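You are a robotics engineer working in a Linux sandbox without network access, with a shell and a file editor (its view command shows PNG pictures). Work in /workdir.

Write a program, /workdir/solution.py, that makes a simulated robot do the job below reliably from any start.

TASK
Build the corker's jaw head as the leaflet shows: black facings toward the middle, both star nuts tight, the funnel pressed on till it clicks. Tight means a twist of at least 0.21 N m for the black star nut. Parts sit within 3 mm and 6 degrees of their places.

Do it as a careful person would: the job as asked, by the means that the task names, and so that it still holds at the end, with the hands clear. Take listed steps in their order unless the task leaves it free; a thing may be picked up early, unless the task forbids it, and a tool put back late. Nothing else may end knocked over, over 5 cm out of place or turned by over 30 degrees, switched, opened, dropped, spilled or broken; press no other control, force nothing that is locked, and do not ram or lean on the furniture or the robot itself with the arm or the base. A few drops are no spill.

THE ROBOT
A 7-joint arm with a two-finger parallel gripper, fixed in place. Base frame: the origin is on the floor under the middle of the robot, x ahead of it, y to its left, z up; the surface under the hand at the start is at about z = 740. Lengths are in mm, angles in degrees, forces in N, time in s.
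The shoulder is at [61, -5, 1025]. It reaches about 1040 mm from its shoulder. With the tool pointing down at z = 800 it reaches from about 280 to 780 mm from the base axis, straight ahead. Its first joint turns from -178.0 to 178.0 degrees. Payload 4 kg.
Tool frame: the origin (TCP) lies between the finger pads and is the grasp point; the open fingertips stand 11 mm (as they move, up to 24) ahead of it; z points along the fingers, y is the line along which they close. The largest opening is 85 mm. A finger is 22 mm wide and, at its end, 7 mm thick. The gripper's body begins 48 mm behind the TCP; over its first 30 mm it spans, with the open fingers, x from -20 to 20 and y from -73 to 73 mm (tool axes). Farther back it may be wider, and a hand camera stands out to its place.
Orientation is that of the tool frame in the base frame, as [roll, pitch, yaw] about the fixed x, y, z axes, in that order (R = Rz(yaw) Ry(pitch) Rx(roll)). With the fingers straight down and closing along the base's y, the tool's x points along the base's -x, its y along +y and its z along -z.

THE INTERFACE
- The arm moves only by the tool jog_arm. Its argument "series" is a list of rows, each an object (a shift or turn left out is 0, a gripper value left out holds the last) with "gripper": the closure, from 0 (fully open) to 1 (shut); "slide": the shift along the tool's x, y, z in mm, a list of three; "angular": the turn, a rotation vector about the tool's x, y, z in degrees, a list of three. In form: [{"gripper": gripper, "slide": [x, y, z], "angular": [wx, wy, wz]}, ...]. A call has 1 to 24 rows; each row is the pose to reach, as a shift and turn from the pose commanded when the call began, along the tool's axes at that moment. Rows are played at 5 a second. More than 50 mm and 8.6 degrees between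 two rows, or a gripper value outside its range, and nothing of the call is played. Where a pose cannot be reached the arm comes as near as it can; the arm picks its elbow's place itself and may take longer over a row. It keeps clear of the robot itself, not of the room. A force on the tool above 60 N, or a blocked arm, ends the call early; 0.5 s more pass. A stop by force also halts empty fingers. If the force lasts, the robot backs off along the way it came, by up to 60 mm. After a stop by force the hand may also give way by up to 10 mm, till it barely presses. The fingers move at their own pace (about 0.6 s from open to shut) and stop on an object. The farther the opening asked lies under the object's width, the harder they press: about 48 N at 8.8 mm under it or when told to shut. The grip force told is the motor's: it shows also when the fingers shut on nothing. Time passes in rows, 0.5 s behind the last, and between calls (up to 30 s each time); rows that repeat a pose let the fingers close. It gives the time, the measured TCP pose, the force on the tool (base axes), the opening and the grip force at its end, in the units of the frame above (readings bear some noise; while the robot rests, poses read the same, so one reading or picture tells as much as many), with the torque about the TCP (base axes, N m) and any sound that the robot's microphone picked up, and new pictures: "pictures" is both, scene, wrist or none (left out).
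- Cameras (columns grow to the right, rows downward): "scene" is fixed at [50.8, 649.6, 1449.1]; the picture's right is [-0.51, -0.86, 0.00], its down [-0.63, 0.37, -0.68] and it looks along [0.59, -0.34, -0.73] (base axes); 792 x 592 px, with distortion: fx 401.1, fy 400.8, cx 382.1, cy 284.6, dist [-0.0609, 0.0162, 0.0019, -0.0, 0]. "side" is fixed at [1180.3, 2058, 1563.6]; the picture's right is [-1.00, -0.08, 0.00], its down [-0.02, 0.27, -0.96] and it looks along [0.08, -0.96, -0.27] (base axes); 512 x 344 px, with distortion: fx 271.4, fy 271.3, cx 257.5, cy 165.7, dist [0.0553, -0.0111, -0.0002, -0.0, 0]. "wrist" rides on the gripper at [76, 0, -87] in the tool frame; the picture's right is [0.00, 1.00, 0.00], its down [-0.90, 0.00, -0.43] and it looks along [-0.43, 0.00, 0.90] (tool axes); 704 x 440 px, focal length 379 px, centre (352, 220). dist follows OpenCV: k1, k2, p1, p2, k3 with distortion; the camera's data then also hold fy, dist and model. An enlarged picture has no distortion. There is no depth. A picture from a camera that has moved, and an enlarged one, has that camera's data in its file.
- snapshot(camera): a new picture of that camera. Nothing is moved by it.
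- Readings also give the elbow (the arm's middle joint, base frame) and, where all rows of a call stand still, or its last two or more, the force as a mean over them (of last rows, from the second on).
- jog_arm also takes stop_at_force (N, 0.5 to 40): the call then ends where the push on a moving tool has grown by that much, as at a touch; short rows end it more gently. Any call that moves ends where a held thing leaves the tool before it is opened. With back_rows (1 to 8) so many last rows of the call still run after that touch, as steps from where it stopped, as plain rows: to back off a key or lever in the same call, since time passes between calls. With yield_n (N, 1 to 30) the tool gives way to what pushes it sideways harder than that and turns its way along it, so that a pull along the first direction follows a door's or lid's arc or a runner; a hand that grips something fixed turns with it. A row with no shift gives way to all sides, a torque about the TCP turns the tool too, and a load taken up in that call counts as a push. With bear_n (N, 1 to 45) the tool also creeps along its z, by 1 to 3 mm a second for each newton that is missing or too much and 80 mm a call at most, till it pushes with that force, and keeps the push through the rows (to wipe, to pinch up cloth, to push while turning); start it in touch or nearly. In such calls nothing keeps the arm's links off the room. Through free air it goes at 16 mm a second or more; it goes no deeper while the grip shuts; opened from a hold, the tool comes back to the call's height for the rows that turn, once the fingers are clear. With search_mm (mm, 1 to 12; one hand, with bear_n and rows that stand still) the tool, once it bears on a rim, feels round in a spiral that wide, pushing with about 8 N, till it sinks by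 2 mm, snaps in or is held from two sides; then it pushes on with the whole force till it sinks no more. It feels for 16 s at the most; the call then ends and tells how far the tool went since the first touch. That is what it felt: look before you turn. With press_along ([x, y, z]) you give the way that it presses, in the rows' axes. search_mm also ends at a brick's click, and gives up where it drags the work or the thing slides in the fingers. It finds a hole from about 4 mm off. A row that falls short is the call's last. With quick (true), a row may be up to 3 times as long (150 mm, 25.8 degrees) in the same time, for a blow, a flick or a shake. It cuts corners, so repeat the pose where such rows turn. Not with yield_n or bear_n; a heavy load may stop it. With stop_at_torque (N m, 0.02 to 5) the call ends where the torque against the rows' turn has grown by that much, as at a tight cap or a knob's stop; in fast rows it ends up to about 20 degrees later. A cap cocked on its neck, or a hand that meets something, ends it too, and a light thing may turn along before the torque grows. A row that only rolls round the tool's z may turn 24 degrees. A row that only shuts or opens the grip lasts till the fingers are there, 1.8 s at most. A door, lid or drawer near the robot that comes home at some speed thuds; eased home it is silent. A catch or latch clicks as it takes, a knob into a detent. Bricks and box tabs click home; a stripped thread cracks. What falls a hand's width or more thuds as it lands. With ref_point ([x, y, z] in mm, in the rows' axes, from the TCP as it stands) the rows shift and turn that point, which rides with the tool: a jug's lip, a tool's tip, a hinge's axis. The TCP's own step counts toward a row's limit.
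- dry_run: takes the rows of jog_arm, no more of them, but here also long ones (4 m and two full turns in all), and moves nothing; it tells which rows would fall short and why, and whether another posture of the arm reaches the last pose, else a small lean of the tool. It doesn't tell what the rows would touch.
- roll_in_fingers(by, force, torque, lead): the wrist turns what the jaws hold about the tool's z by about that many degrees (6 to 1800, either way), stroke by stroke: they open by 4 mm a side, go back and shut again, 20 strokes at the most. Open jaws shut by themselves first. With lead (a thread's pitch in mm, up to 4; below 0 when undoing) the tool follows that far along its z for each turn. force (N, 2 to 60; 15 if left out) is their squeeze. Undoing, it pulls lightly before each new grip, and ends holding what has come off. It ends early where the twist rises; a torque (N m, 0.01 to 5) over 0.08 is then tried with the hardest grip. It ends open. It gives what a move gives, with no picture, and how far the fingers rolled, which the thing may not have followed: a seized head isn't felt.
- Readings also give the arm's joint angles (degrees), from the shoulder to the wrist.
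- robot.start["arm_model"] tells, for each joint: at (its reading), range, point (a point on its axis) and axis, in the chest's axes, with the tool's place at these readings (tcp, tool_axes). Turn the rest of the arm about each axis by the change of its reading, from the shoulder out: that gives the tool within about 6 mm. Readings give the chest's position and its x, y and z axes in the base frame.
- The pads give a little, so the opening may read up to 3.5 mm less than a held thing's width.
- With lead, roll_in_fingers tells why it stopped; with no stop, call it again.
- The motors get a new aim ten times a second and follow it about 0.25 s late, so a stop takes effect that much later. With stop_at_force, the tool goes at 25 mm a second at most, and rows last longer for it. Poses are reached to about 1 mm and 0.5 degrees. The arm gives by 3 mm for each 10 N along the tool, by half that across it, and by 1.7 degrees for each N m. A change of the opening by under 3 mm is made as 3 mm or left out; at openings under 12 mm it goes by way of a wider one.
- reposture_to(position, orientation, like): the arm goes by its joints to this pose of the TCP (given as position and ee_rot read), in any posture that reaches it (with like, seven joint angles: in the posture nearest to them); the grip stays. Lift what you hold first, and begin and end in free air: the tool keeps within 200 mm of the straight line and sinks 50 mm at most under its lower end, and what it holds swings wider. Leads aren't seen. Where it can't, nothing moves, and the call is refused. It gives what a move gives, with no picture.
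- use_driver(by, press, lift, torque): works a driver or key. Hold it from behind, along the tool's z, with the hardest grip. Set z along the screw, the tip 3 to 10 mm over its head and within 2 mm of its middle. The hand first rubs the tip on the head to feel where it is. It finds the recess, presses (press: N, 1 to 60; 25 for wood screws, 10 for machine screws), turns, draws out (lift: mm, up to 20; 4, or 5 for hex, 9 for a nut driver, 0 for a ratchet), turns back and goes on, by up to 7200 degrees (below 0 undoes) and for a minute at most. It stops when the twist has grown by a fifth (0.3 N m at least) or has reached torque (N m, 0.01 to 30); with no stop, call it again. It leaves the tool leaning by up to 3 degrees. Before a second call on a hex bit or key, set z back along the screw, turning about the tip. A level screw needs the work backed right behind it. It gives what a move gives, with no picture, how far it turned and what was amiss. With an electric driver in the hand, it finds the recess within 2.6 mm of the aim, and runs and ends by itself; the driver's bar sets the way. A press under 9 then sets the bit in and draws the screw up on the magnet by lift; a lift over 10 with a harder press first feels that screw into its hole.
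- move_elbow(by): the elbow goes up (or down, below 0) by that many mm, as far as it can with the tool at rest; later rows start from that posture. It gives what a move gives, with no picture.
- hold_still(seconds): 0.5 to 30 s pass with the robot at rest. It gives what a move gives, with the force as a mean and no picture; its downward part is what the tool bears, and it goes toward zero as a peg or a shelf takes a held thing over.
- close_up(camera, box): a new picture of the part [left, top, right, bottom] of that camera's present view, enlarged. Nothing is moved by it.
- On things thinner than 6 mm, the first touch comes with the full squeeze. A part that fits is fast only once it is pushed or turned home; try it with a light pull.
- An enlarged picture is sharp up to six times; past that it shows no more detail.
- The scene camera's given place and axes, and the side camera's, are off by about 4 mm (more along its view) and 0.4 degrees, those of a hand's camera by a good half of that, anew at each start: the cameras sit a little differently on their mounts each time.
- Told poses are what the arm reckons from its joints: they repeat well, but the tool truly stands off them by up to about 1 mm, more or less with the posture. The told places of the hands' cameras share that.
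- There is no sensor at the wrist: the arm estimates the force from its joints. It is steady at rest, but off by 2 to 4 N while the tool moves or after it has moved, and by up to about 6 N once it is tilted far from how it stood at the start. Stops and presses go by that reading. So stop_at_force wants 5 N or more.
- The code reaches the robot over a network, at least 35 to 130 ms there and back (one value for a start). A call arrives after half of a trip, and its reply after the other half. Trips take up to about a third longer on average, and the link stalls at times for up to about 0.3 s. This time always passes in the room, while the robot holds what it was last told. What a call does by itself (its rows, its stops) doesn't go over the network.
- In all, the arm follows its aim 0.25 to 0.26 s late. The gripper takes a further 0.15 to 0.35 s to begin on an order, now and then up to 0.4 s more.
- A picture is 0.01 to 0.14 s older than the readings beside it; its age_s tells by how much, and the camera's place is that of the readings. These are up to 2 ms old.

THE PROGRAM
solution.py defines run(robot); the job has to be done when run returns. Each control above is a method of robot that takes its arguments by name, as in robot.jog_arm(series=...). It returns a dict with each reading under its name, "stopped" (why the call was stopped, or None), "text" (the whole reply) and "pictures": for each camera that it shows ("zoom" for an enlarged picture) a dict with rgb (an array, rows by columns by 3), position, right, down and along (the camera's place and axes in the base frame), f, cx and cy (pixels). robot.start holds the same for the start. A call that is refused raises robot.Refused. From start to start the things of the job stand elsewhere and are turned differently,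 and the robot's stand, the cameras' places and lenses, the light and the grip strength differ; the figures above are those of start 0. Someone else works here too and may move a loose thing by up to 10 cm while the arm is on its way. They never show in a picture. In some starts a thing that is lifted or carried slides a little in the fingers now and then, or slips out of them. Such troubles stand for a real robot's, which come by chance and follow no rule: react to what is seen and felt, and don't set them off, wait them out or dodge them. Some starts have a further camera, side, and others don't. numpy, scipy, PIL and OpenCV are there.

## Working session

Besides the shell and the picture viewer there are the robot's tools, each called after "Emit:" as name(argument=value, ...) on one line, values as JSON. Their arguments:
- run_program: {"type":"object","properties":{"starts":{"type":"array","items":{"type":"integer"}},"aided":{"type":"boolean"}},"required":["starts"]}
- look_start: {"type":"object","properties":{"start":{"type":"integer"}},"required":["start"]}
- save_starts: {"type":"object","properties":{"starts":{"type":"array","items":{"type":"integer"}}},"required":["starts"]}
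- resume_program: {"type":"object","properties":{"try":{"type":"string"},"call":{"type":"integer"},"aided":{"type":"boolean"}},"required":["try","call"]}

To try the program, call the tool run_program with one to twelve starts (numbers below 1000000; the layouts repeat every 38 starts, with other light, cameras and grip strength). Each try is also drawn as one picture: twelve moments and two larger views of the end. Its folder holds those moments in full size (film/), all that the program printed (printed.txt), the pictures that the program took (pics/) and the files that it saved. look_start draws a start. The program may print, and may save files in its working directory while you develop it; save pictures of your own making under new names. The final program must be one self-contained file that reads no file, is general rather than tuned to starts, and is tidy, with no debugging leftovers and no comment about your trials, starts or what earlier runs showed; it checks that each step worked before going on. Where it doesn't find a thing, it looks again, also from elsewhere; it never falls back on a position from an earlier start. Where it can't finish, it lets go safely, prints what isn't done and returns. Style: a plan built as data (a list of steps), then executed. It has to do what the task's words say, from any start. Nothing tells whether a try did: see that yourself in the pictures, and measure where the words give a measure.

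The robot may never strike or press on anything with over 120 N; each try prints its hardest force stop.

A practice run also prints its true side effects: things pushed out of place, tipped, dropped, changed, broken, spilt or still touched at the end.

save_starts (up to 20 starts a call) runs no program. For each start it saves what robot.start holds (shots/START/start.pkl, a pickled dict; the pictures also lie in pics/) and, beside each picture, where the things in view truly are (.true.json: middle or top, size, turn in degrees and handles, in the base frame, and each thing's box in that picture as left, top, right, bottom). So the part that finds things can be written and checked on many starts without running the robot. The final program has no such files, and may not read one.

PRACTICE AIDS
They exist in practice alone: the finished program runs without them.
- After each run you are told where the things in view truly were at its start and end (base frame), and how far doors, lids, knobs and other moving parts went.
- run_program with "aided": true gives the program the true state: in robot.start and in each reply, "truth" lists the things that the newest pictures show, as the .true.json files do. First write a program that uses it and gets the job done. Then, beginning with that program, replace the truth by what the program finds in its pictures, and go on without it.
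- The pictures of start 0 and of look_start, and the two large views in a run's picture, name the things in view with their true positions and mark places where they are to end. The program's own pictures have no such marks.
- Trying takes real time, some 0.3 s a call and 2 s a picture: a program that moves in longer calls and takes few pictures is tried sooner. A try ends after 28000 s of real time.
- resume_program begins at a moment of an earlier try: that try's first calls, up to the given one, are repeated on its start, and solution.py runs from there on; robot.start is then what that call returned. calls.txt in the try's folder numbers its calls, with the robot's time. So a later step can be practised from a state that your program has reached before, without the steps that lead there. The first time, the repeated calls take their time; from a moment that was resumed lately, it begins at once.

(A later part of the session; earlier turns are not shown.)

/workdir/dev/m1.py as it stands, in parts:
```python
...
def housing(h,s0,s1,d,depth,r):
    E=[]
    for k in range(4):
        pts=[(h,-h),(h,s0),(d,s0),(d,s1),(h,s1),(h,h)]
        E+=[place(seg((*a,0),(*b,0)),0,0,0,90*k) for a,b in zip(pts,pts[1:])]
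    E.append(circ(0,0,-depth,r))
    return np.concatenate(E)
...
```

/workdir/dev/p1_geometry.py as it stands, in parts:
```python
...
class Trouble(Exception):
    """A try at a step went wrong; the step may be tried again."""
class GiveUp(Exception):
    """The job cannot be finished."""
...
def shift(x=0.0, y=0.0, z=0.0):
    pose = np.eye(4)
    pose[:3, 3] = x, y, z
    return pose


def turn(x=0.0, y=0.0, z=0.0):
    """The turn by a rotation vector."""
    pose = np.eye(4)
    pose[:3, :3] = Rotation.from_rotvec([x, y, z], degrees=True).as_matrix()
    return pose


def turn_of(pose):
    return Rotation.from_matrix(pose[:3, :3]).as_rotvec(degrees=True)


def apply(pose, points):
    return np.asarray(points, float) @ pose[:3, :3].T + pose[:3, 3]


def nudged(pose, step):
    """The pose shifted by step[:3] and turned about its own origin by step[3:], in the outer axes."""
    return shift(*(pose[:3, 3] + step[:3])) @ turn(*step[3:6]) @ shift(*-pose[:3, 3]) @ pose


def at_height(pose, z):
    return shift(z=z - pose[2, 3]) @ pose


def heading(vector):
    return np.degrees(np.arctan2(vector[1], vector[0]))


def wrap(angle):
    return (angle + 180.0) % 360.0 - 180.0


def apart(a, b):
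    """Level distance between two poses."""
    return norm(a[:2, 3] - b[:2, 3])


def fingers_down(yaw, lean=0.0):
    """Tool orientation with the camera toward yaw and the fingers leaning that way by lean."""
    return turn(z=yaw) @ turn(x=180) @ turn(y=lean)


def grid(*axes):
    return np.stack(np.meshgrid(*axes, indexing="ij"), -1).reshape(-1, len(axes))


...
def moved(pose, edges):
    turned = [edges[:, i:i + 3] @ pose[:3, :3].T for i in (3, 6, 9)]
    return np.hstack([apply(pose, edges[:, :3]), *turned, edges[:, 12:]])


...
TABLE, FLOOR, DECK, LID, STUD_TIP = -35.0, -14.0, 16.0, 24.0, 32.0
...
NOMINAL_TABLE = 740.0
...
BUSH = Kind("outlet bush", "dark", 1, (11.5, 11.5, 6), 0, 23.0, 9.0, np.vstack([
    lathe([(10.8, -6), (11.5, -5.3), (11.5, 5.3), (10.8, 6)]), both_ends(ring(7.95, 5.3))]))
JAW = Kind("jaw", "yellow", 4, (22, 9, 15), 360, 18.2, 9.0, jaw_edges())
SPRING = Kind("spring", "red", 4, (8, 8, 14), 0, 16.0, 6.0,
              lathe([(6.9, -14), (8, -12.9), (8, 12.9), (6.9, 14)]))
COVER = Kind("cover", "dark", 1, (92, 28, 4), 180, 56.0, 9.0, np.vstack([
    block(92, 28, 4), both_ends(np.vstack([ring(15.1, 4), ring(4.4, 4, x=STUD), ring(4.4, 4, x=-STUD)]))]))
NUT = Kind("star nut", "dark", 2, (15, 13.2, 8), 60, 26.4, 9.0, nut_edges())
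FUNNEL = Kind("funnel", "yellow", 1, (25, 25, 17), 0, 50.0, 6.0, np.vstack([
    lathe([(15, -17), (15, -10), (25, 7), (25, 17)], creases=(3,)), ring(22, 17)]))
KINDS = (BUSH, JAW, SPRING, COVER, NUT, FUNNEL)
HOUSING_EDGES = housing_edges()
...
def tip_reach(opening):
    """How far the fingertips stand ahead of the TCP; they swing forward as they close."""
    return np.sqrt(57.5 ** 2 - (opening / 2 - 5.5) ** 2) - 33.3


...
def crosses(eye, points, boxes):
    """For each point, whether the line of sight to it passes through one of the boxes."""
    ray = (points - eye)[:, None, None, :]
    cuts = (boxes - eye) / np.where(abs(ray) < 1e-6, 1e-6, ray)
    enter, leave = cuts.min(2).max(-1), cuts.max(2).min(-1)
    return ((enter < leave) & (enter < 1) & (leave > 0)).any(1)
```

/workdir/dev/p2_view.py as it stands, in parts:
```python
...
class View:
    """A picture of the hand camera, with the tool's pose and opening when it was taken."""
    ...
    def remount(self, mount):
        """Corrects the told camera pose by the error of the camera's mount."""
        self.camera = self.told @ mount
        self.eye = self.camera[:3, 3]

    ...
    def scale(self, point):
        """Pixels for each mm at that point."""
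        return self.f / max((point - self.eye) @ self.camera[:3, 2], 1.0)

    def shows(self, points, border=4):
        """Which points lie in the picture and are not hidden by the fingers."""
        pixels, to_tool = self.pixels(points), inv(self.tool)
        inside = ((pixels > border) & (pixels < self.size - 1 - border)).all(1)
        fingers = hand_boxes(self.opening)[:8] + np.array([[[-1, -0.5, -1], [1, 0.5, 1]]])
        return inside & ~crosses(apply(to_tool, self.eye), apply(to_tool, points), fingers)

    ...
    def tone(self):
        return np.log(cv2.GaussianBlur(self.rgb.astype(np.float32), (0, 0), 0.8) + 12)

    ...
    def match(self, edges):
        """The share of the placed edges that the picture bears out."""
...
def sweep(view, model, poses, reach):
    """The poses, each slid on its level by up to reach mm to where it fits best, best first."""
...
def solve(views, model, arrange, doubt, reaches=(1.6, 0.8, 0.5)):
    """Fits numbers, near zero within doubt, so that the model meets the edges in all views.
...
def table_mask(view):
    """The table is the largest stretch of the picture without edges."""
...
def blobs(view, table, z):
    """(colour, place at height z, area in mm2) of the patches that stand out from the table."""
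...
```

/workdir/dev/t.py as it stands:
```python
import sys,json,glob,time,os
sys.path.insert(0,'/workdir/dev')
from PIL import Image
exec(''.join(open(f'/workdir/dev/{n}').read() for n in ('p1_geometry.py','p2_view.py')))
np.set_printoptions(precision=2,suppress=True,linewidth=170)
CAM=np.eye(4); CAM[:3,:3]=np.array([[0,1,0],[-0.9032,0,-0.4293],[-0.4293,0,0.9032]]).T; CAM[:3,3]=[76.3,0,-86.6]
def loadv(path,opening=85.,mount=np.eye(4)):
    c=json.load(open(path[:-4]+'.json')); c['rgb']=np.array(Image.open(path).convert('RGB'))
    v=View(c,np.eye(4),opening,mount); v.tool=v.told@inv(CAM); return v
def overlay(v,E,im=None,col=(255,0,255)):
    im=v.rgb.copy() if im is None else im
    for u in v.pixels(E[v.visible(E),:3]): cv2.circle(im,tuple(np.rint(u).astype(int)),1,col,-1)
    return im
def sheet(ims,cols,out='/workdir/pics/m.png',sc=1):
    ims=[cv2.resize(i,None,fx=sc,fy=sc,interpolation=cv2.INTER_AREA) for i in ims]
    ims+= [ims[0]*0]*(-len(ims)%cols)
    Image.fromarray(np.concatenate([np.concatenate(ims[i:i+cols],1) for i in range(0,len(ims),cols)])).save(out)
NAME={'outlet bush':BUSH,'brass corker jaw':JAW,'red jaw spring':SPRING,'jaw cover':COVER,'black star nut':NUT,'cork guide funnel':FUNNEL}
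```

```bash
cd /workdir; cat > dev/p3_arm.py <<'EOF'

# ---------------------------------------------------------------- the arm

FULL_OPENING = 85.3


class Arm:
    """Moves the tool to poses in the base frame and takes pictures with the hand camera."""

    def __init__(self, robot):
        self.robot, self.reading = robot, robot.start
        self.aim = self.tool            # the commanded pose, as far as it is known
        self.closure = 0.0
        self.mount = np.eye(4)          # error of the camera's mount
        self.spin = self.spin_of(self.tool, self.reading["joint angles"][6])

    @property
    def tool(self):
        pose = shift(*self.reading["position"])
        pose[:3, :3] = Rotation.from_euler("xyz", self.reading["ee_rot"], degrees=True).as_matrix()
        return pose

    @property
    def opening(self):
        return self.reading["width"]

    @staticmethod
    def spin_of(pose, near=0.0):
        """How far the camera is turned from facing outward; the last joint follows this angle."""
        spin = near + wrap(heading(pose[:, 1]) + 90 - heading(pose[:, 3]) - near)
        return spin if abs(spin) < 190 else wrap(spin)

    @staticmethod
    def reaches(pose, spare=8.0):
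        wrist = apply(pose, (0, 0, -310))
        return norm([norm(wrist[:2]) - 61, wrist[2] - 1025]) < 735 - spare and norm(wrist[:2]) > 270

    def play(self, poses, **options):
        rows = [inv(self.aim) @ pose for pose in poses]
        series = [{"gripper": self.closure, "slide": row[:3, 3].tolist(), "angular": turn_of(row).tolist()}
                  for row in rows]
        start, self.reading = self.aim, self.robot.jog_arm(series=series, **options)
        self.aim = poses[-1]
        if self.reading["stopped"]:
            way = poses[-1][:3, 3] - start[:3, 3]
            self.aim = self.tool
            if norm(way) > 0.1 and "stop_at_force" in options:
                share = (self.tool[:3, 3] - start[:3, 3]) @ way / (way @ way)
                self.aim = shift(*(share - 1) * way) @ poses[-1]
        self.spin = self.spin_of(self.tool, self.spin_of(self.aim, self.spin))
        return self.reading["stopped"]

    def path(self, goal, stride):
        """Poses up to the goal, swinging round the base so that the last joint stays in range."""
        spins = self.spin, self.spin_of(goal, self.spin)
        bearings = [heading(pose[:, 3]) for pose in (self.aim, goal)]
        radii = [norm(pose[:2, 3]) for pose in (self.aim, goal)]
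        leans = [turn(z=-spin - bearing) @ pose for spin, bearing, pose in zip(spins, bearings, (self.aim, goal))]
        change = turn_of(inv(leans[0]) @ leans[1])
        length = norm([radii[1] - radii[0], np.radians(bearings[1] - bearings[0]) * max(radii),
                       goal[2, 3] - self.aim[2, 3]])
        angle = norm([spins[1] + bearings[1] - spins[0] - bearings[0], norm(change)])
        count = int(max(1, np.ceil(length / stride), np.ceil(angle / 8.0)))
        poses = []
        for share in np.arange(1, count + 1) / count:
            spin, bearing, radius, z = (a + share * (b - a) for a, b in
                                        (spins, bearings, radii, (self.aim[2, 3], goal[2, 3])))
            pose = turn(z=spin + bearing) @ leans[0] @ turn(*share * change)
            pose[:3, 3] = apply(turn(z=bearing), (radius, 0, z))
            poses.append((pose, spin))
        return poses

    def move(self, goal, stride=40.0, **options):
        """Goes to the pose and returns why it stopped short, if it did."""
        path = self.path(goal, stride)
        for first in range(0, len(path), 24):
            poses, spins = zip(*path[first:first + 24])
            before, self.spin = self.spin, spins[-1]
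            if self.play(poses, **options):
                self.spin = self.spin_of(self.tool, min((before, *spins), key=lambda spin: abs(
                    spin - self.reading["joint angles"][6])))
                return self.reading["stopped"]
        self.learn()
        return None

    def learn(self):
        """After a free move the tool stands near the commanded pose, which so becomes better known."""
        error = np.r_[self.tool[:3, 3] - self.aim[:3, 3], turn_of(self.tool @ inv(self.aim))]
        self.aim = nudged(self.aim, error * np.where(abs(error) > [1.2] * 3 + [0.7] * 3, 0.8, 0.25))

    def go(self, goal, stride=40.0):
        """A move through free air that has to arrive."""
        stopped = self.move(goal, stride)
        if stopped:
            raise Trouble(f"the move was stopped: {stopped}")
        if norm(self.tool[:3, 3] - goal[:3, 3]) > 6:
            raise Trouble("the arm fell short of its goal")

    def rise(self, z):
        if self.aim[2, 3] < z - 2:
            self.go(at_height(self.aim, z), stride=25)

    def travel(self, goal, z):
        """Up to at least that height, across, and down to the goal."""
        self.rise(z)
        if goal[2, 3] < z:
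            self.go(at_height(goal, z))
        self.go(goal)

    def feel(self, goal, force=7.0):
        """Creeps toward the goal and returns by how much it stayed short."""
        self.move(goal, stride=2.5, stop_at_force=force)
        return norm(self.tool[2, 3] - goal[2, 3]) if self.reading["stopped"] else 0.0

    def bear(self, force, rows=5, **options):
        """Pushes along the fingers with that force."""
        self.play([self.aim] * rows, bear_n=force, **options)
        self.aim = self.tool @ shift(z=0.3 * max(self.reading["force"][2], 0))

    def open_to(self, opening):
        self.closure = float(np.clip(1 - opening / FULL_OPENING, 0, 1))
        self.play([self.aim])

    def view_of(self, reading, name):
        self.reading = {**self.reading, **{key: reading[key] for key in ("position", "ee_rot", "width")
                                           if key in reading}}
        return View(reading["pictures"][name], self.tool, self.opening, self.mount)

    def look(self):
        return self.view_of(self.robot.snapshot(camera="wrist"), "wrist")

    def zoom(self, point, size):
        """An enlarged picture of about size mm round that point."""
        wide = self.robot.start["pictures"]["wrist"]
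        frame = np.array(wide["rgb"].shape[1::-1])
        local = apply(inv(self.tool @ CAMERA), point)
        half = np.clip(wide["f"] * size / local[2] / frame[1], 1 / 6, 1) * frame / 2
        middle = np.clip([wide["cx"], wide["cy"]] + wide["f"] * local[:2] / local[2], half, frame - half)
        box = [int(value) for value in np.r_[middle - half, middle + half]]
        return self.view_of(self.robot.close_up(camera="wrist", box=box), "zoom")


CAMERA = shift(76, 0, -87) @ turn(y=-25.4) @ turn(z=90)

EOF
cat > dev/p4_bench.py <<'EOF'

# ---------------------------------------------------------------- what lies where

@dataclass(eq=False)
class Thing:
    kind: Kind
    pose: np.ndarray

    def box(self):
        return self.pose, np.array(self.kind.half, float)


def corners_of(pose, half):
    return apply(pose, grid(*((-h, h) for h in half)))


def hull_holds(view, box, pixel, margin):
    hull = cv2.convexHull(view.pixels(corners_of(*box)).astype(np.float32))
    return cv2.pointPolygonTest(hull, tuple(map(float, pixel)), True) > -margin * view.scale(box[0][:3, 3])


def facing_agrees(view, pose):
    """For a jaw: the share of spots on it that are brass or black as they should be."""
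    spots = [(x, y, z, 0, 0, np.sign(z)) for x in (-15, -8, 8, 15) for y in (-6, 6) for z in (-15, 15)]
    spots += [(x, y, z, 0, np.sign(y), 0) for x in (-15, -8, 8, 15) for y in (-9, 9) for z in (-8, 8)]
    spots = np.array(spots, float)
    places, normals = apply(pose, spots[:, :3]), spots[:, 3:] @ pose[:3, :3].T
    toward = view.eye - places
    seen = ((toward * normals).sum(1) > 0.25 * norm(toward, axis=1)) & view.shows(places)
    if not seen.any():
        return 0.0
    columns, rows = np.rint(view.pixels(places[seen])).astype(int).T
    brass = view.tone[rows, columns, 0] - view.tone[rows, columns, 2] > 0.4
    return np.mean(brass != ((spots[seen, 0] > 0) & (spots[seen, 1] < 0)))


def fit_part(view, kind, poses, reach):
    """The best pose of such a part near the rough poses, and its score."""
    fits = [refine([view], kind.edges, pose) for pose in sweep(view, kind.edges, poses, reach)[:3]]
    if kind is JAW:
        fits = [(pose, score * facing_agrees(view, pose)) for pose, score in fits]
    return max(fits, key=lambda fit: fit[1], default=(poses[0], 0.0))


GOOD_FIT = 0.55
BLOB_AREAS = {BUSH: (60, 500), JAW: (300, 2000), SPRING: (100, 750), COVER: (250, 900), NUT: (100, 1300),
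              FUNNEL: (1000, 3400)}
# Places to look from: distance from the base, bearing, height over the table, lean of the fingers.
STATIONS = [(500, 5, 300, 0), (500, 40, 300, 0), (670, 38, 305, 15), (650, 8, 305, 15), (670, -22, 305, 15),
            (500, -28, 300, 0), (800, -18, 270, 30), (800, 8, 290, 30), (800, 32, 270, 30),
            (560, 55, 260, 5), (590, 22, 260, 5), (590, -10, 260, 5), (560, -45, 260, 5),
            (450, -12, 220, 0), (450, 22, 220, 0)]


class Bench:
    """Keeps track of the housing, the loose parts and the free table."""
    CELL, ORIGIN, CELLS = 4.0, np.array([100.0, -800.0]), (280, 420)

    def __init__(self, arm):
        self.arm = arm
        self.housing = None             # pose of the middle of its top face
        self.table = NOMINAL_TABLE
        self.things = []
        self.wanted = {kind: kind.count for kind in KINDS}
        self.fixtures = []              # boxes of things that stay where they are
        self.dismissed = []
        self.bare = np.zeros(self.CELLS, bool)

    def station(self, radius, bearing, height, lean):
        return turn(z=bearing) @ shift(radius, 0, self.table + height) @ fingers_down(0, lean)

    def visit(self, station):
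        self.arm.travel(self.station(*station), self.table + 150)

    # ---- the housing

    def find_housing(self):
        for station in [(600, 8, 305, 10)] + STATIONS:
            self.visit(station)
            view = self.arm.look()
            level = self.table - TABLE
            greens = [blob for blob in blobs(view, table_mask(view), level) if blob[0] == "green" and blob[2] > 3000]
            for _, place, _ in sorted(greens, key=lambda blob: -blob[2]):
                self.arm.go(shift(*place + 190 * Z) @ fingers_down(heading(place)))
                view = self.arm.look()
                poses = [shift(*place) @ turn(z=yaw) for yaw in np.arange(-90, 90, 3)]
                pose = sweep(view, HOUSING_EDGES, poses, 60)[0]
                pose, score = refine([view], HOUSING_EDGES, pose, (10, 10, 10, 0, 0, 10))
                if score > 0.4:
                    self.housing = pose
                    return
        raise GiveUp("the housing was not found")

    def calibrate(self):
        """Feels the housing's height, then fits its pose and the camera's mount to views from all round."""
        arm = self.arm
        spot = self.housing @ shift(44, -50, tip_reach(0))
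        arm.open_to(0)
        arm.travel(spot @ shift(z=14) @ fingers_down(0), self.table + 150)
        if not arm.feel(spot @ shift(z=-12) @ fingers_down(0), 6):
            raise Trouble("the housing's top was not felt")
        top = arm.tool[2, 3] - tip_reach(0)
        self.housing, self.table = at_height(self.housing, top), top + TABLE
        arm.rise(top + 90)
        arm.open_to(FULL_OPENING)
        views = []
        for aside, yaw in ((-60, 0), (0, -90), (0, 0), (60, 0), (0, 90), (0, 178)):
            arm.go(self.housing @ shift(0, aside, 90) @ fingers_down(yaw))
            views.append(arm.zoom(self.housing[:3, 3], 115))
        rough = self.housing

        def arrange(numbers, view):
            view.remount(shift(*numbers[:3]) @ turn(*numbers[3:6]))
            return nudged(rough, numbers[6:])

        numbers = solve(views, HOUSING_EDGES, arrange, (3, 3, 3, 0.3, 0.3, 0.3, 5, 5, 0, 0, 0, 2), (6, 3, 1.2, 0.6))
        scores = [view.match(moved(arrange(numbers, view), HOUSING_EDGES)) for view in views]
        if np.median(scores) < 0.5:
            raise Trouble("the views of the housing do not agree")
        self.housing = nudged(rough, numbers[6:])
        arm.mount = shift(*numbers[:3]) @ turn(*numbers[3:6])
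        self.fixtures = [(self.housing @ shift(z=z), np.array(half, float)) for z, half in (
            (-17.5, (60, 95, 17.5)), (-27, (66, 102, 8)), (-30, (13, 124, 5)), (20, (28, 92, 20)))]

    # ---- loose parts

    def missing(self, kind):
        return self.wanted[kind] - sum(thing.kind is kind for thing in self.things)

    def boxes(self, but=None):
        return self.fixtures + [thing.box() for thing in self.things if thing is not but]

    def survey(self, kinds=KINDS):
        """Looks over the table until all parts of these kinds are known."""
        self.dismissed = []
        self.arm.open_to(FULL_OPENING)
        for station in STATIONS:
            if all(self.missing(kind) <= 0 for kind in kinds):
                return
            self.visit(station)
            self.update()

    def update(self):
        """Takes a picture; forgets parts that are gone and learns those that are new."""
        view = self.arm.look()
        table = table_mask(view)
        self.mark_bare(view, table)
        seen = [(colour, place, area, view.pixels(place)) for colour, place, area in
                blobs(view, table, self.table + 15)]
        for thing in list(self.things):
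            corners = corners_of(*thing.box())
            if view.shows(corners).all() and not self.hidden(view, thing) and not any(
                    colour == thing.kind.colour and hull_holds(view, thing.box(), pixel, 0)
                    for colour, _, _, pixel in seen):
                self.things.remove(thing)
        for colour, place, area, pixel in sorted(seen, key=lambda blob: (blob[0] == "dark", -blob[2])):
            kinds = [kind for kind, (low, high) in BLOB_AREAS.items() if kind.colour == colour and low < area < high]
            known = any(hull_holds(view, box, pixel, 3) for box in self.fixtures) or any(
                hull_holds(view, thing.box(), pixel, 4 if colour == "dark" else 0)
                for thing in self.things if colour in ("dark", thing.kind.colour))
            tried = any(other == colour and norm(place - spot) < 6 for other, spot in self.dismissed)
            if kinds and not known and not tried and view.shows(place + grid((-9, 9), (-9, 9), (0,))).all():
                if not self.identify(place, kinds):
                    self.dismissed.append((colour, place))

    def hidden(self, view, thing):
        return any(crosses(apply(inv(pose), view.eye), apply(inv(pose), thing.pose[None, :3, 3]),
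                           np.array([[-half, half]]))[0] for pose, half in self.boxes(but=thing))

    def rest_poses(self, kind, place):
        """The ways that such a part may stand at that place."""
        z = self.table + kind.half[2] + (12 if kind is COVER else 0)
        return [shift(place[0], place[1], z) @ turn(z=yaw)
                for yaw in np.arange(0, kind.period or 1, 4 if kind is COVER else 10)]

    def identify(self, place, kinds):
        view = self.arm.zoom(place, 75)
        fits = [(kind, *fit_part(view, kind, self.rest_poses(kind, place), 15)) for kind in kinds]
        kind, pose, score = max(fits, key=lambda fit: fit[2])
        if score < GOOD_FIT:
            return False
        self.things = [thing for thing in self.things if apart(thing.pose, pose) > 12] + [Thing(kind, pose)]
        return True

    # ---- free room

    def mark_bare(self, view, table):
        cells = grid(*map(np.arange, self.CELLS))
        places = np.c_[self.ORIGIN + self.CELL * cells, np.full(len(cells), self.table)]
        pixels = np.rint(view.pixels(places)).astype(int)
        inside = ((pixels >= 0) & (pixels < view.size)).all(1)
        self.bare[tuple(cells[inside].T)] |= table[pixels[inside, 1], pixels[inside, 0]]

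    def strangeness(self):
        """For each cell, how far it lies inside of what is not table: the leaflet, cartons, the edge."""
        free = self.bare.astype(np.uint8)
        for pose, half in self.boxes():
            cells = (corners_of(pose, half + 20)[:, :2] - self.ORIGIN) / self.CELL
            cv2.fillConvexPoly(free, cv2.convexHull(np.rint(cells[:, ::-1]).astype(np.int32)), 1)
        strange = cv2.morphologyEx(1 - free, cv2.MORPH_OPEN, cv2.getStructuringElement(cv2.MORPH_ELLIPSE, (15, 15)))
        return self.CELL * (cv2.distanceTransform(strange, cv2.DIST_L2, 3)
                            - cv2.distanceTransform(1 - strange, cv2.DIST_L2, 3))

    def clearance_gauge(self, but=None):
        """A function that tells how near a cloud of points comes to anything on the table."""
        depth, boxes = self.strangeness(), [(inv(pose), pose, half) for pose, half in self.boxes(but)]

        def gauge(points):
            cells = np.clip(np.rint((points[:, :2] - self.ORIGIN) / self.CELL).astype(int), 0,
                            np.array(self.CELLS) - 1)
            slope = np.maximum(points[:, 2] - self.table - 40, 0) / 1.5
            gaps = [np.min(slope - depth[cells[:, 0], cells[:, 1]])]
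            for local, pose, half in boxes:
                if norm(pose[:2, 3] - points[0, :2]) < 200 + half.max():
                    outside = abs(apply(local, points)) - half
                    gaps.append(np.min(norm(np.maximum(outside, 0), axis=1) + np.minimum(outside.max(1), 0)))
            return min(gaps)

        return gauge

EOF
cat > dev/dbg.py <<'EOF'

# ======================= development only =======================
import json as _json, time as _time
np.set_printoptions(precision=2, suppress=True, linewidth=200)
_log = open('log.txt', 'w', buffering=1)
def L(*a):
    print(*[np.round(x, 2) if isinstance(x, (np.ndarray, float, np.floating)) else x for x in a], file=_log)
def P6(p):
    return np.r_[p[:3, 3], heading(p[:, 0]), np.degrees(np.arccos(np.clip(p[2, 2], -1, 1)))].round(2)
class _Spy:
    def __init__(s, robot): s._r = robot; s.start = robot.start; s.Refused = robot.Refused; s.n = 0; s.pic = 0
    def __getattr__(s, name):
        def call(**kw):
            r = getattr(s._r, name)(**kw); s.n += 1
            if name in ('snapshot', 'close_up'):
                s.pic += 1; return r
            extra = [l for l in r['text'].split('\n') if not l.startswith(('time', 'position', 'ee_rot', 'force:', 'ft_t', 'width', 'gripper_f', 'joint', 'elbow', 'chest'))]
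            o = {k: v for k, v in kw.items() if k != 'series'}
            L('   .', s.n, name[:4], len(kw.get('series', [])), o or '', r['position'], r['ee_rot'], 'F', r['force'], 'T', r['ft_torque'][2], 'w', r['width'], r['gripper_force'], 'q', [int(q) for q in r['joint angles']], ' | '.join(e[:230] for e in extra))
            return r
        return call
_views = []
_view_of = Arm.view_of
def view_of(self, reading, name):
    v = _view_of(self, reading, name); v.n = self.robot.n
    _views.append(dict(n=v.n, name=name, tool=v.tool.tolist(), opening=v.opening, mount=self.mount.tolist()))
    _json.dump(_views, open('views.json', 'w')); return v
Arm.view_of = view_of
_fit_part = fit_part
def fit_part(view, kind, poses, reach):
    r = _fit_part(view, kind, poses, reach); L('  fit', view.n, kind.name, P6(r[0]), r[1]); return r
_refine = refine
def refine(views, model, pose, *a, **k):
    r = _refine(views, model, pose, *a, **k)
    if model is HOUSING_EDGES: L('  housing', views[0].n, P6(r[0]), r[1])
    return r
_calibrate = Bench.calibrate
def calibrate(self):
    _calibrate(self); L('cal', P6(self.housing), self.arm.mount[:3, 3], turn_of(self.arm.mount))
Bench.calibrate = calibrate
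_run = run
def run(robot):
    t = _time.process_time(); s = _Spy(robot); _run(s); L('pics', s.pic, 'cpu', _time.process_time() - t)
EOF
cat > dev/p5_job.py <<'EOF'
def run(robot):
    arm = Arm(robot); bench = Bench(arm)
    bench.find_housing(); bench.calibrate(); bench.survey()
    for t in bench.things: L('THING', t.kind.name, P6(t.pose))
    print({k.name: bench.missing(k) for k in KINDS if bench.missing(k)})
EOF
cat > dev/mk.sh <<'EOF'
#!/bin/bash
cd /workdir/dev; cat p1_geometry.py p2_view.py p3_arm.py p4_bench.py p5_job.py > ../solution.py
[ "$1" = clean ] || cat dbg.py $1 >> ../solution.py
python3 -m py_compile ../solution.py; rm -rf ../__pycache__
EOF
chmod +x dev/mk.sh; dev/mk.sh
python3 - <<'EOF'
import sys; sys.path.insert(0,'/workdir/dev')
from t import *
print(shift(76,0,-87)@turn(y=-25.4)@turn(z=90)); print(CAM)
EOF
```

```text
[[  0.    -0.9   -0.43  76.  ]
 [  1.     0.     0.     0.  ]
 [  0.    -0.43   0.9  -87.  ]
 [  0.     0.     0.     1.  ]]
[[  0.    -0.9   -0.43  76.3 ]
 [  1.     0.     0.     0.  ]
 [  0.    -0.43   0.9  -86.6 ]
 [  0.     0.     0.     1.  ]]
```

Emit:
run_program(starts=[2,3,12], aided=true)

```text
start 2: the program ran to its end; ended at 51 s after 54 calls; force stops 0; side effects: none; picture: runs/009_start2/film.png
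truly, at the start (base frame, mm): outlet bush middle [699.0, 350.0, 746.0], turned 33.0 degrees; brass corker jaw middle [570.0, 305.0, 755.0], turned 159.0 degrees; red jaw spring middle [809.0, 54.0, 754.0], turned 147.0 degrees; brass corker jaw middle [634.0, 224.0, 755.0], turned 171.0 degrees; red jaw spring middle [715.0, -62.0, 754.0], turned -60.0 degrees; brass corker jaw middle [734.0, 58.0, 755.0], turned -120.0 degrees; red jaw spring middle [681.0, -259.0, 754.0], turned -80.0 degrees; brass corker jaw middle [768.0, 180.0, 755.0], turned 124.0 degrees; red jaw spring middle [751.0, -306.0, 754.0], turned -169.0 degrees; jaw cover middle [591.0, -175.0, 756.0], turned -108.0 degrees; black star nut middle [746.0, -13.0, 748.0], turned -155.0 degrees; black star nut middle [695.0, -160.0, 748.0], turned -52.0 degrees; cork guide funnel middle [477.0, 362.0, 757.0], turned 25.0 degrees; jaw housing middle [620.0, 50.0, 776.0], turned -90.0 degrees
truly, at the end (base frame, mm): outlet bush middle [699.0, 350.0, 746.0], turned 33.0 degrees; brass corker jaw middle [570.0, 305.0, 755.0], turned 159.0 degrees; red jaw spring middle [809.0, 54.0, 754.0], turned 147.0 degrees; brass corker jaw middle [634.0, 224.0, 755.0], turned 171.0 degrees; red jaw spring middle [715.0, -62.0, 754.0], turned -60.0 degrees; brass corker jaw middle [734.0, 58.0, 755.0], turned -120.0 degrees; red jaw spring middle [681.0, -259.0, 754.0], turned -80.0 degrees; brass corker jaw middle [768.0, 180.0, 755.0], turned 124.0 degrees; red jaw spring middle [751.0, -306.0, 754.0], turned -169.0 degrees; jaw cover middle [591.0, -175.0, 756.0], turned -108.0 degrees; black star nut middle [746.0, -13.0, 748.0], turned -155.0 degrees; black star nut middle [695.0, -160.0, 748.0],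 turned -52.0 degrees; cork guide funnel middle [477.0, 362.0, 757.0], turned 25.0 degrees; plate rest middle [591.0, -175.0, 746.0], turned -108.0 degrees; jaw housing middle [620.0, 50.0, 776.0], turned -90.0 degrees
{'cover': -1, 'star nut': -2}

start 3: the program ran to its end; ended at 65 s after 77 calls; force stops 0; side effects: none; picture: runs/009_start3/film.png
truly, at the start (base frame, mm): outlet bush middle [494.0, 157.0, 746.0], turned 128.0 degrees; brass corker jaw middle [594.0, 568.0, 755.0], turned -150.0 degrees; red jaw spring middle [790.0, -24.0, 754.0], turned 102.0 degrees; brass corker jaw middle [417.0, 267.0, 755.0], turned 172.0 degrees; red jaw spring middle [682.0, 23.0, 754.0], turned -109.0 degrees; brass corker jaw middle [820.0, 116.0, 755.0], turned -126.0 degrees; red jaw spring middle [516.0, 276.0, 754.0], turned -119.0 degrees; brass corker jaw middle [821.0, 486.0, 755.0], turned -173.0 degrees; red jaw spring middle [480.0, -68.0, 754.0], turned -35.0 degrees; jaw cover middle [650.0, -106.0, 756.0], turned -57.0 degrees; black star nut middle [729.0, 118.0, 748.0], turned 123.0 degrees; black star nut middle [699.0, -311.0, 748.0], turned -29.0 degrees; cork guide funnel middle [567.0, 451.0, 757.0], turned 45.0 degrees
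truly, at the end (base frame, mm): outlet bush middle [494.0, 157.0, 746.0], turned 128.0 degrees; brass corker jaw middle [594.0, 568.0, 755.0], turned -150.0 degrees; red jaw spring middle [790.0, -24.0, 754.0], turned 102.0 degrees; brass corker jaw middle [417.0, 267.0, 755.0], turned 172.0 degrees; red jaw spring middle [682.0, 23.0, 754.0], turned -109.0 degrees; brass corker jaw middle [820.0, 116.0, 755.0], turned -126.0 degrees; red jaw spring middle [516.0, 276.0, 754.0], turned -119.0 degrees; brass corker jaw middle [821.0, 486.0, 755.0], turned -173.0 degrees; red jaw spring middle [480.0, -68.0, 754.0], turned -35.0 degrees; jaw cover middle [650.0, -106.0, 756.0], turned -57.0 degrees; black star nut middle [729.0, 118.0, 748.0], turned 123.0 degrees; black star nut middle [699.0, -311.0, 748.0], turned -29.0 degrees; cork guide funnel middle [567.0, 451.0, 757.0], turned 45.0 degrees; jaw housing middle [620.0, 150.0, 776.0], turned -90.0 degrees; brown stock carton middle [1020.0, 570.0, 790.0], turned -92.0 degrees; leaflet middle [973.0, 155.0, 873.0], turned -95.0 degrees
{}

start 12: the program ran to its end; ended at 51 s after 50 calls; force stops 0; side effects: none; picture: runs/009_start12/film.png
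truly, at the start (base frame, mm): outlet bush middle [676.0, 29.0, 746.0], turned -135.0 degrees; brass corker jaw middle [595.0, 338.0, 755.0], turned -52.0 degrees; red jaw spring middle [672.0, 107.0, 754.0], turned -145.0 degrees; brass corker jaw middle [762.0, 200.0, 755.0], turned 165.0 degrees; red jaw spring middle [529.0, -360.0, 754.0], turned -160.0 degrees; brass corker jaw middle [702.0, -42.0, 755.0], turned 69.0 degrees; red jaw spring middle [438.0, -276.0, 754.0], turned -29.0 degrees; brass corker jaw middle [544.0, 237.0, 755.0], turned 160.0 degrees; red jaw spring middle [755.0, 47.0, 754.0], turned 147.0 degrees; jaw cover middle [620.0, -281.0, 756.0], turned -73.0 degrees; black star nut middle [460.0, 50.0, 748.0], turned 143.0 degrees; black star nut middle [704.0, -216.0, 748.0], turned -92.0 degrees; cork guide funnel middle [328.0, 170.0, 757.0], turned -24.0 degrees; plate rest middle [620.0, -281.0, 746.0], turned -73.0 degrees; jaw housing middle [570.0, 0.0, 776.0], turned -90.0 degrees
truly, at the end (base frame, mm): outlet bush middle [676.0, 29.0, 746.0], turned -135.0 degrees; brass corker jaw middle [595.0, 338.0, 755.0], turned -52.0 degrees; red jaw spring middle [672.0, 107.0, 754.0], turned -145.0 degrees; brass corker jaw middle [762.0, 200.0, 755.0], turned 165.0 degrees; red jaw spring middle [529.0, -360.0, 754.0], turned -160.0 degrees; brass corker jaw middle [702.0, -42.0, 755.0], turned 69.0 degrees; red jaw spring middle [438.0, -276.0, 754.0], turned -29.0 degrees; brass corker jaw middle [544.0, 237.0, 755.0], turned 160.0 degrees; red jaw spring middle [755.0, 47.0, 754.0], turned 147.0 degrees; jaw cover middle [620.0, -281.0, 756.0], turned -73.0 degrees; black star nut middle [460.0, 50.0, 748.0], turned 143.0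 degrees; black star nut middle [704.0, -216.0, 748.0], turned -92.0 degrees; cork guide funnel middle [328.0, 170.0, 757.0], turned -24.0 degrees; plate rest middle [620.0, -281.0, 746.0], turned -73.0 degrees; jaw housing middle [570.0, 0.0, 776.0], turned -90.0 degrees; leaflet middle [936.0, -21.0, 873.0], turned -85.0 degrees
{}
```

```bash
cd /workdir; for s in 2 3 12; do echo == $s; grep -v '^   \.' runs/009_start$s/log.txt | grep -v THING | awk '{$1=$1};1' | cut -c1-110; done
```

```text
== 2
housing 4 [618.04 47.96 770.12 0.01 0. ] 0.94
cal [619.91 50.02 775.26 0.14 0. ] [-1.24 0.33 -5.54] [ 0.03 -0.01 -0.16]
fit 27 funnel [476.67 360.15 757.26 16.4 0. ] 0.74
fit 28 jaw [570.59 303.99 755.26 159.63 0. ] 0.96
fit 28 funnel [572.61 296.76 757.26 -4.1 0. ] 0.32
fit 29 star nut [251.89 -13.4 748.26 6.57 0. ] 0.8
fit 30 cover [287.57 52.43 756.26 89.99 0. ] 0.73
fit 30 star nut [293.79 53.94 748.26 -3.11 0. ] 0.71
fit 31 outlet bush [ 590.02 -183.72 746.26 0.36 0. ] 0.47
fit 31 cover [ 592.75 -175.62 756.26 72.04 0. ] 0.97
fit 31 star nut [ 592.88 -184.29 748.26 -6.72 0. ] 0.46
fit 32 outlet bush [ 536.56 -227.99 746.26 1.06 0. ] 0.22
fit 35 cover [293.97 240.71 756.26 44.33 0. ] 0.48
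fit 35 star nut [288.58 220.47 748.26 48.25 0. ] 0.74
fit 36 outlet bush [291.34 270.76 746.26 -5.99 0. ] 0.43
fit 36 star nut [288.72 279.3 748.26 30.87 0. ] 0.5
fit 37 outlet bush [298.06 190.3 746.26 8. 0. ] 0.44
fit 37 star nut [289.59 177.92 748.26 48.99 0. ] 0.44
fit 40 jaw [771.47 178.26 755.26 123.76 0. ] 0.91
fit 41 jaw [634.99 223.07 755.26 170.71 0. ] 0.7
fit 42 outlet bush [699.93 350.25 746.26 0.12 0. ] 0.97
fit 42 star nut [699.44 355.46 748.26 52.61 0. ] 0.52
fit 43 outlet bush [290.83 311.22 746.26 -0.37 0. ] 0.36
fit 46 jaw [ 734.37 57.34 755.26 -120.3 0. ] 0.97
fit 47 spring [ 681.74 -261.49 754.26 -0.29 0. ] 1.0
fit 48 spring [809.7 53.75 754.26 -0.46 0. ] 1.0
fit 49 spring [715.77 -63.56 754.26 -2.27 0. ] 1.0
fit 50 cover [ 695.01 -154.35 756.26 -0.64 0. ] 0.41
fit 50 star nut [ 695.7 -161.62 748.26 8.8 0. ] 0.75
fit 51 outlet bush [746.23 -17.48 746.26 -2.66 0. ] 0.59
fit 51 cover [744.98 -11.57 756.26 15.91 0. ] 0.45
fit 51 star nut [746.98 -13.61 748.26 24.47 0. ] 0.86
fit 54 spring [ 751.79 -306.41 754.26 0.26 0. ] 1.0
pics 33 cpu 4.44
== 3
housing 4 [614.75 150.38 767.68 0.19 0. ] 0.95
cal [620.12 150.36 774.56 0.07 0. ] [ 1.26 -2.06 -7.93] [-0.05 -0. 0.15]
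fit 27 jaw [417.35 266.67 754.56 170.17 0. ] 0.69
fit 27 funnel [420.17 269.28 756.56 0.74 0. ] 0.16
fit 28 spring [515.83 276.06 753.56 5.55 0. ] 1.0
fit 29 spring [480.31 -67.85 753.56 -5.23 0. ] 1.0
fit 30 cover [286.67 -5.35 755.56 89.99 0. ] 0.4
fit 30 star nut [288.04 -4.45 747.56 29.84 0. ] 0.29
fit 31 cover [286.73 51.91 755.56 89.83 0. ] 0.43
fit 31 star nut [289.44 53.58 747.56 -3.47 0. ] 0.34
fit 32 outlet bush [494.53 157.43 745.56 2.21 0. ] 0.93
fit 32 star nut [499.64 156.56 747.56 29.88 0. ] 0.36
fit 33 outlet bush [610.02 -38.74 745.56 3.83 0. ] 0.19
fit 36 cover [292.84 244.4 755.56 29.7 0. ] 0.3
fit 36 star nut [288.32 217.34 747.56 61.84 0. ] 0.26
fit 37 outlet bush [289.65 271.08 745.56 5.35 0. ] 0.3
fit 37 star nut [288.58 279.39 747.56 36.79 0. ] 0.41
fit 38 outlet bush [297.15 188.91 745.56 -12.47 0. ] 0.21
fit 38 star nut [292.13 177.22 747.56 17.7 0. ] 0.28
fit 39 outlet bush [297.11 189.28 745.56 2.56 0. ] 0.2
fit 42 jaw [576.99 451.16 754.56 89.97 0. ] 0.17
fit 42 funnel [567. 451.25 756.56 -1.21 0. ] 0.99
fit 43 jaw [ 594.08 569.1 754.56 -149.6 0. ] 0.83
fit 44 cover [722.67 131.11 755.56 54.57 0. ] 0.21
fit 44 star nut [729.16 117.42 747.56 60.34 0. ] 0.94
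fit 45 outlet bush [289.39 311.74 745.56 -0.24 0. ] 0.29
fit 45 star nut [298.28 323.93 747.56 33.31 0. ] 0.24
fit 48 spring [790. -23.27 753.56 -5.33 0. ] 1.0
fit 49 spring [681.49 23.65 753.56 -5.21 0. ] 1.0
fit 50 cover [ 649.66 -106.47 755.56 122.42 0. ] 0.87
fit 50 star nut [ 647.69 -113.39 747.56 41.92 0. ] 0.4
fit 51 outlet bush [814.98 105.26 745.56 -2.17 0. ] 0.29
fit 51 star nut [820.41 110.09 747.56 -6.18 0. ] 0.31
fit 54 cover [ 696.98 -309.79 755.56 101.25 0. ] 0.09
fit 54 star nut [ 698.03 -310.47 747.56 30.36 0. ] 0.96
fit 55 outlet bush [ 654.59 -144.33 745.56 1.15 0. ] 0.09
fit 55 star nut [ 659.99 -148.39 747.56 2.48 0. ] 0.31
fit 56 outlet bush [ 676.85 -180.35 745.56 -2.93 0. ] 0.18
fit 56 star nut [ 678.79 -177.92 747.56 2.52 0. ] 0.25
fit 57 outlet bush [616.84 -85.12 745.56 0.23 0. ] 0.1
fit 57 star nut [620.98 -87.31 747.56 3.25 0. ] 0.25
fit 60 star nut [ 287.26 -159.55 747.56 30.12 0. ] 0.3
fit 63 outlet bush [982. -72.4 745.56 0. 0. ] 0.13
fit 63 star nut [1004.37 -77.77 747.56 1.84 0. ] 0.17
fit 64 outlet bush [1023.98 -78.66 745.56 -0.02 0. ] 0.08
fit 64 star nut [1004.94 -77.8 747.56 1.89 0. ] 0.18
fit 67 jaw [ 819.29 116.31 754.56 -126.32 0. ] 1.0
fit 68 outlet bush [ 953.6 -134.25 745.56 -1.59 0. ] 0.19
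fit 68 cover [ 971.73 -132.61 755.56 116.63 0. ] 0.22
fit 68 star nut [ 966.26 -119.24 747.56 28.63 0. ] 0.2
fit 69 outlet bush [899.58 67.98 745.56 7.5 0. ] 0.36
fit 69 star nut [898.02 65.92 747.56 50.95 0. ] 0.35
fit 70 outlet bush [891.53 -28.44 745.56 0.06 0. ] 0.28
fit 70 star nut [888.15 -23.53 747.56 30.4 0. ] 0.33
fit 71 outlet bush [959.76 410.4 745.56 1.22 0. ] 0.23
fit 71 star nut [955.31 436.67 747.56 8.93 0. ] 0.22
fit 72 outlet bush [919.9 350.15 745.56 2.26 0. ] 0.32
fit 73 outlet bush [900.6 264.58 745.56 -4.29 0. ] 0.41
fit 76 jaw [ 820.12 487.04 754.56 -172.34 0. ] 0.85
fit 77 outlet bush [905.37 251.49 745.56 -0.52 0. ] 0.39
fit 77 star nut [906.91 252.31 747.56 14.11 0. ] 0.47
pics 52 cpu 6.32
== 12
housing 4 [570.27 -1.19 772.12 0.08 0. ] 0.79
cal [570.37 -0.11 774.96 -0.15 0. ] [-0.18 -0.44 -1.4 ] [-0.21 -0.23 0.19]
fit 27 funnel [327.88 170.31 756.96 -1.44 0. ] 0.67
fit 28 jaw [544.49 236.98 754.96 160.28 0. ] 0.72
fit 28 funnel [546.98 231.74 756.96 -1.23 0. ] 0.15
fit 29 spring [ 436.57 -276.99 753.96 6.06 0. ] 1.0
fit 30 outlet bush [457.78 47.79 745.96 1.32 0. ] 0.3
fit 30 cover [ 463.16 49.62 755.96 -178.21 0. ] 0.26
fit 30 star nut [459.82 50.31 747.96 21.12 0. ] 0.81
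fit 31 outlet bush [ 577.35 -206.69 745.96 3.65 0. ] 0.17
fit 36 jaw [760.99 198.21 754.96 162.97 0. ] 0.8
fit 36 funnel [755.28 196.36 756.96 -8.38 0. ] 0.23
fit 37 jaw [594.39 337.89 754.96 -52.78 0. ] 0.92
fit 38 spring [671.03 106.04 753.96 -0.14 0. ] 1.0
fit 41 jaw [701.54 -41.53 754.96 69.51 0. ] 0.78
fit 42 spring [754.81 46.86 753.96 -2.59 0. ] 1.0
fit 43 cover [ 705.84 -212.19 755.96 3.79 0. ] 0.19
fit 43 star nut [ 702.9 -215.92 747.96 26.96 0. ] 0.83
fit 44 outlet bush [675.5 30.16 745.96 6.17 0. ] 0.87
fit 44 star nut [677.59 34.23 747.96 39.09 0. ] 0.42
fit 45 outlet bush [ 630.59 -196.26 745.96 1.01 0. ] 0.26
fit 48 spring [ 529.3 -358.41 753.96 -5.1 0. ] 1.0
fit 49 cover [ 619.81 -279.98 755.96 106.17 0. ] 0.95
fit 49 star nut [ 619.62 -279.22 747.96 52.17 0. ] 0.49
fit 50 outlet bush [ 613.8 -339.8 745.96 -0. 0. ] 0.16
pics 29 cpu 3.82
```

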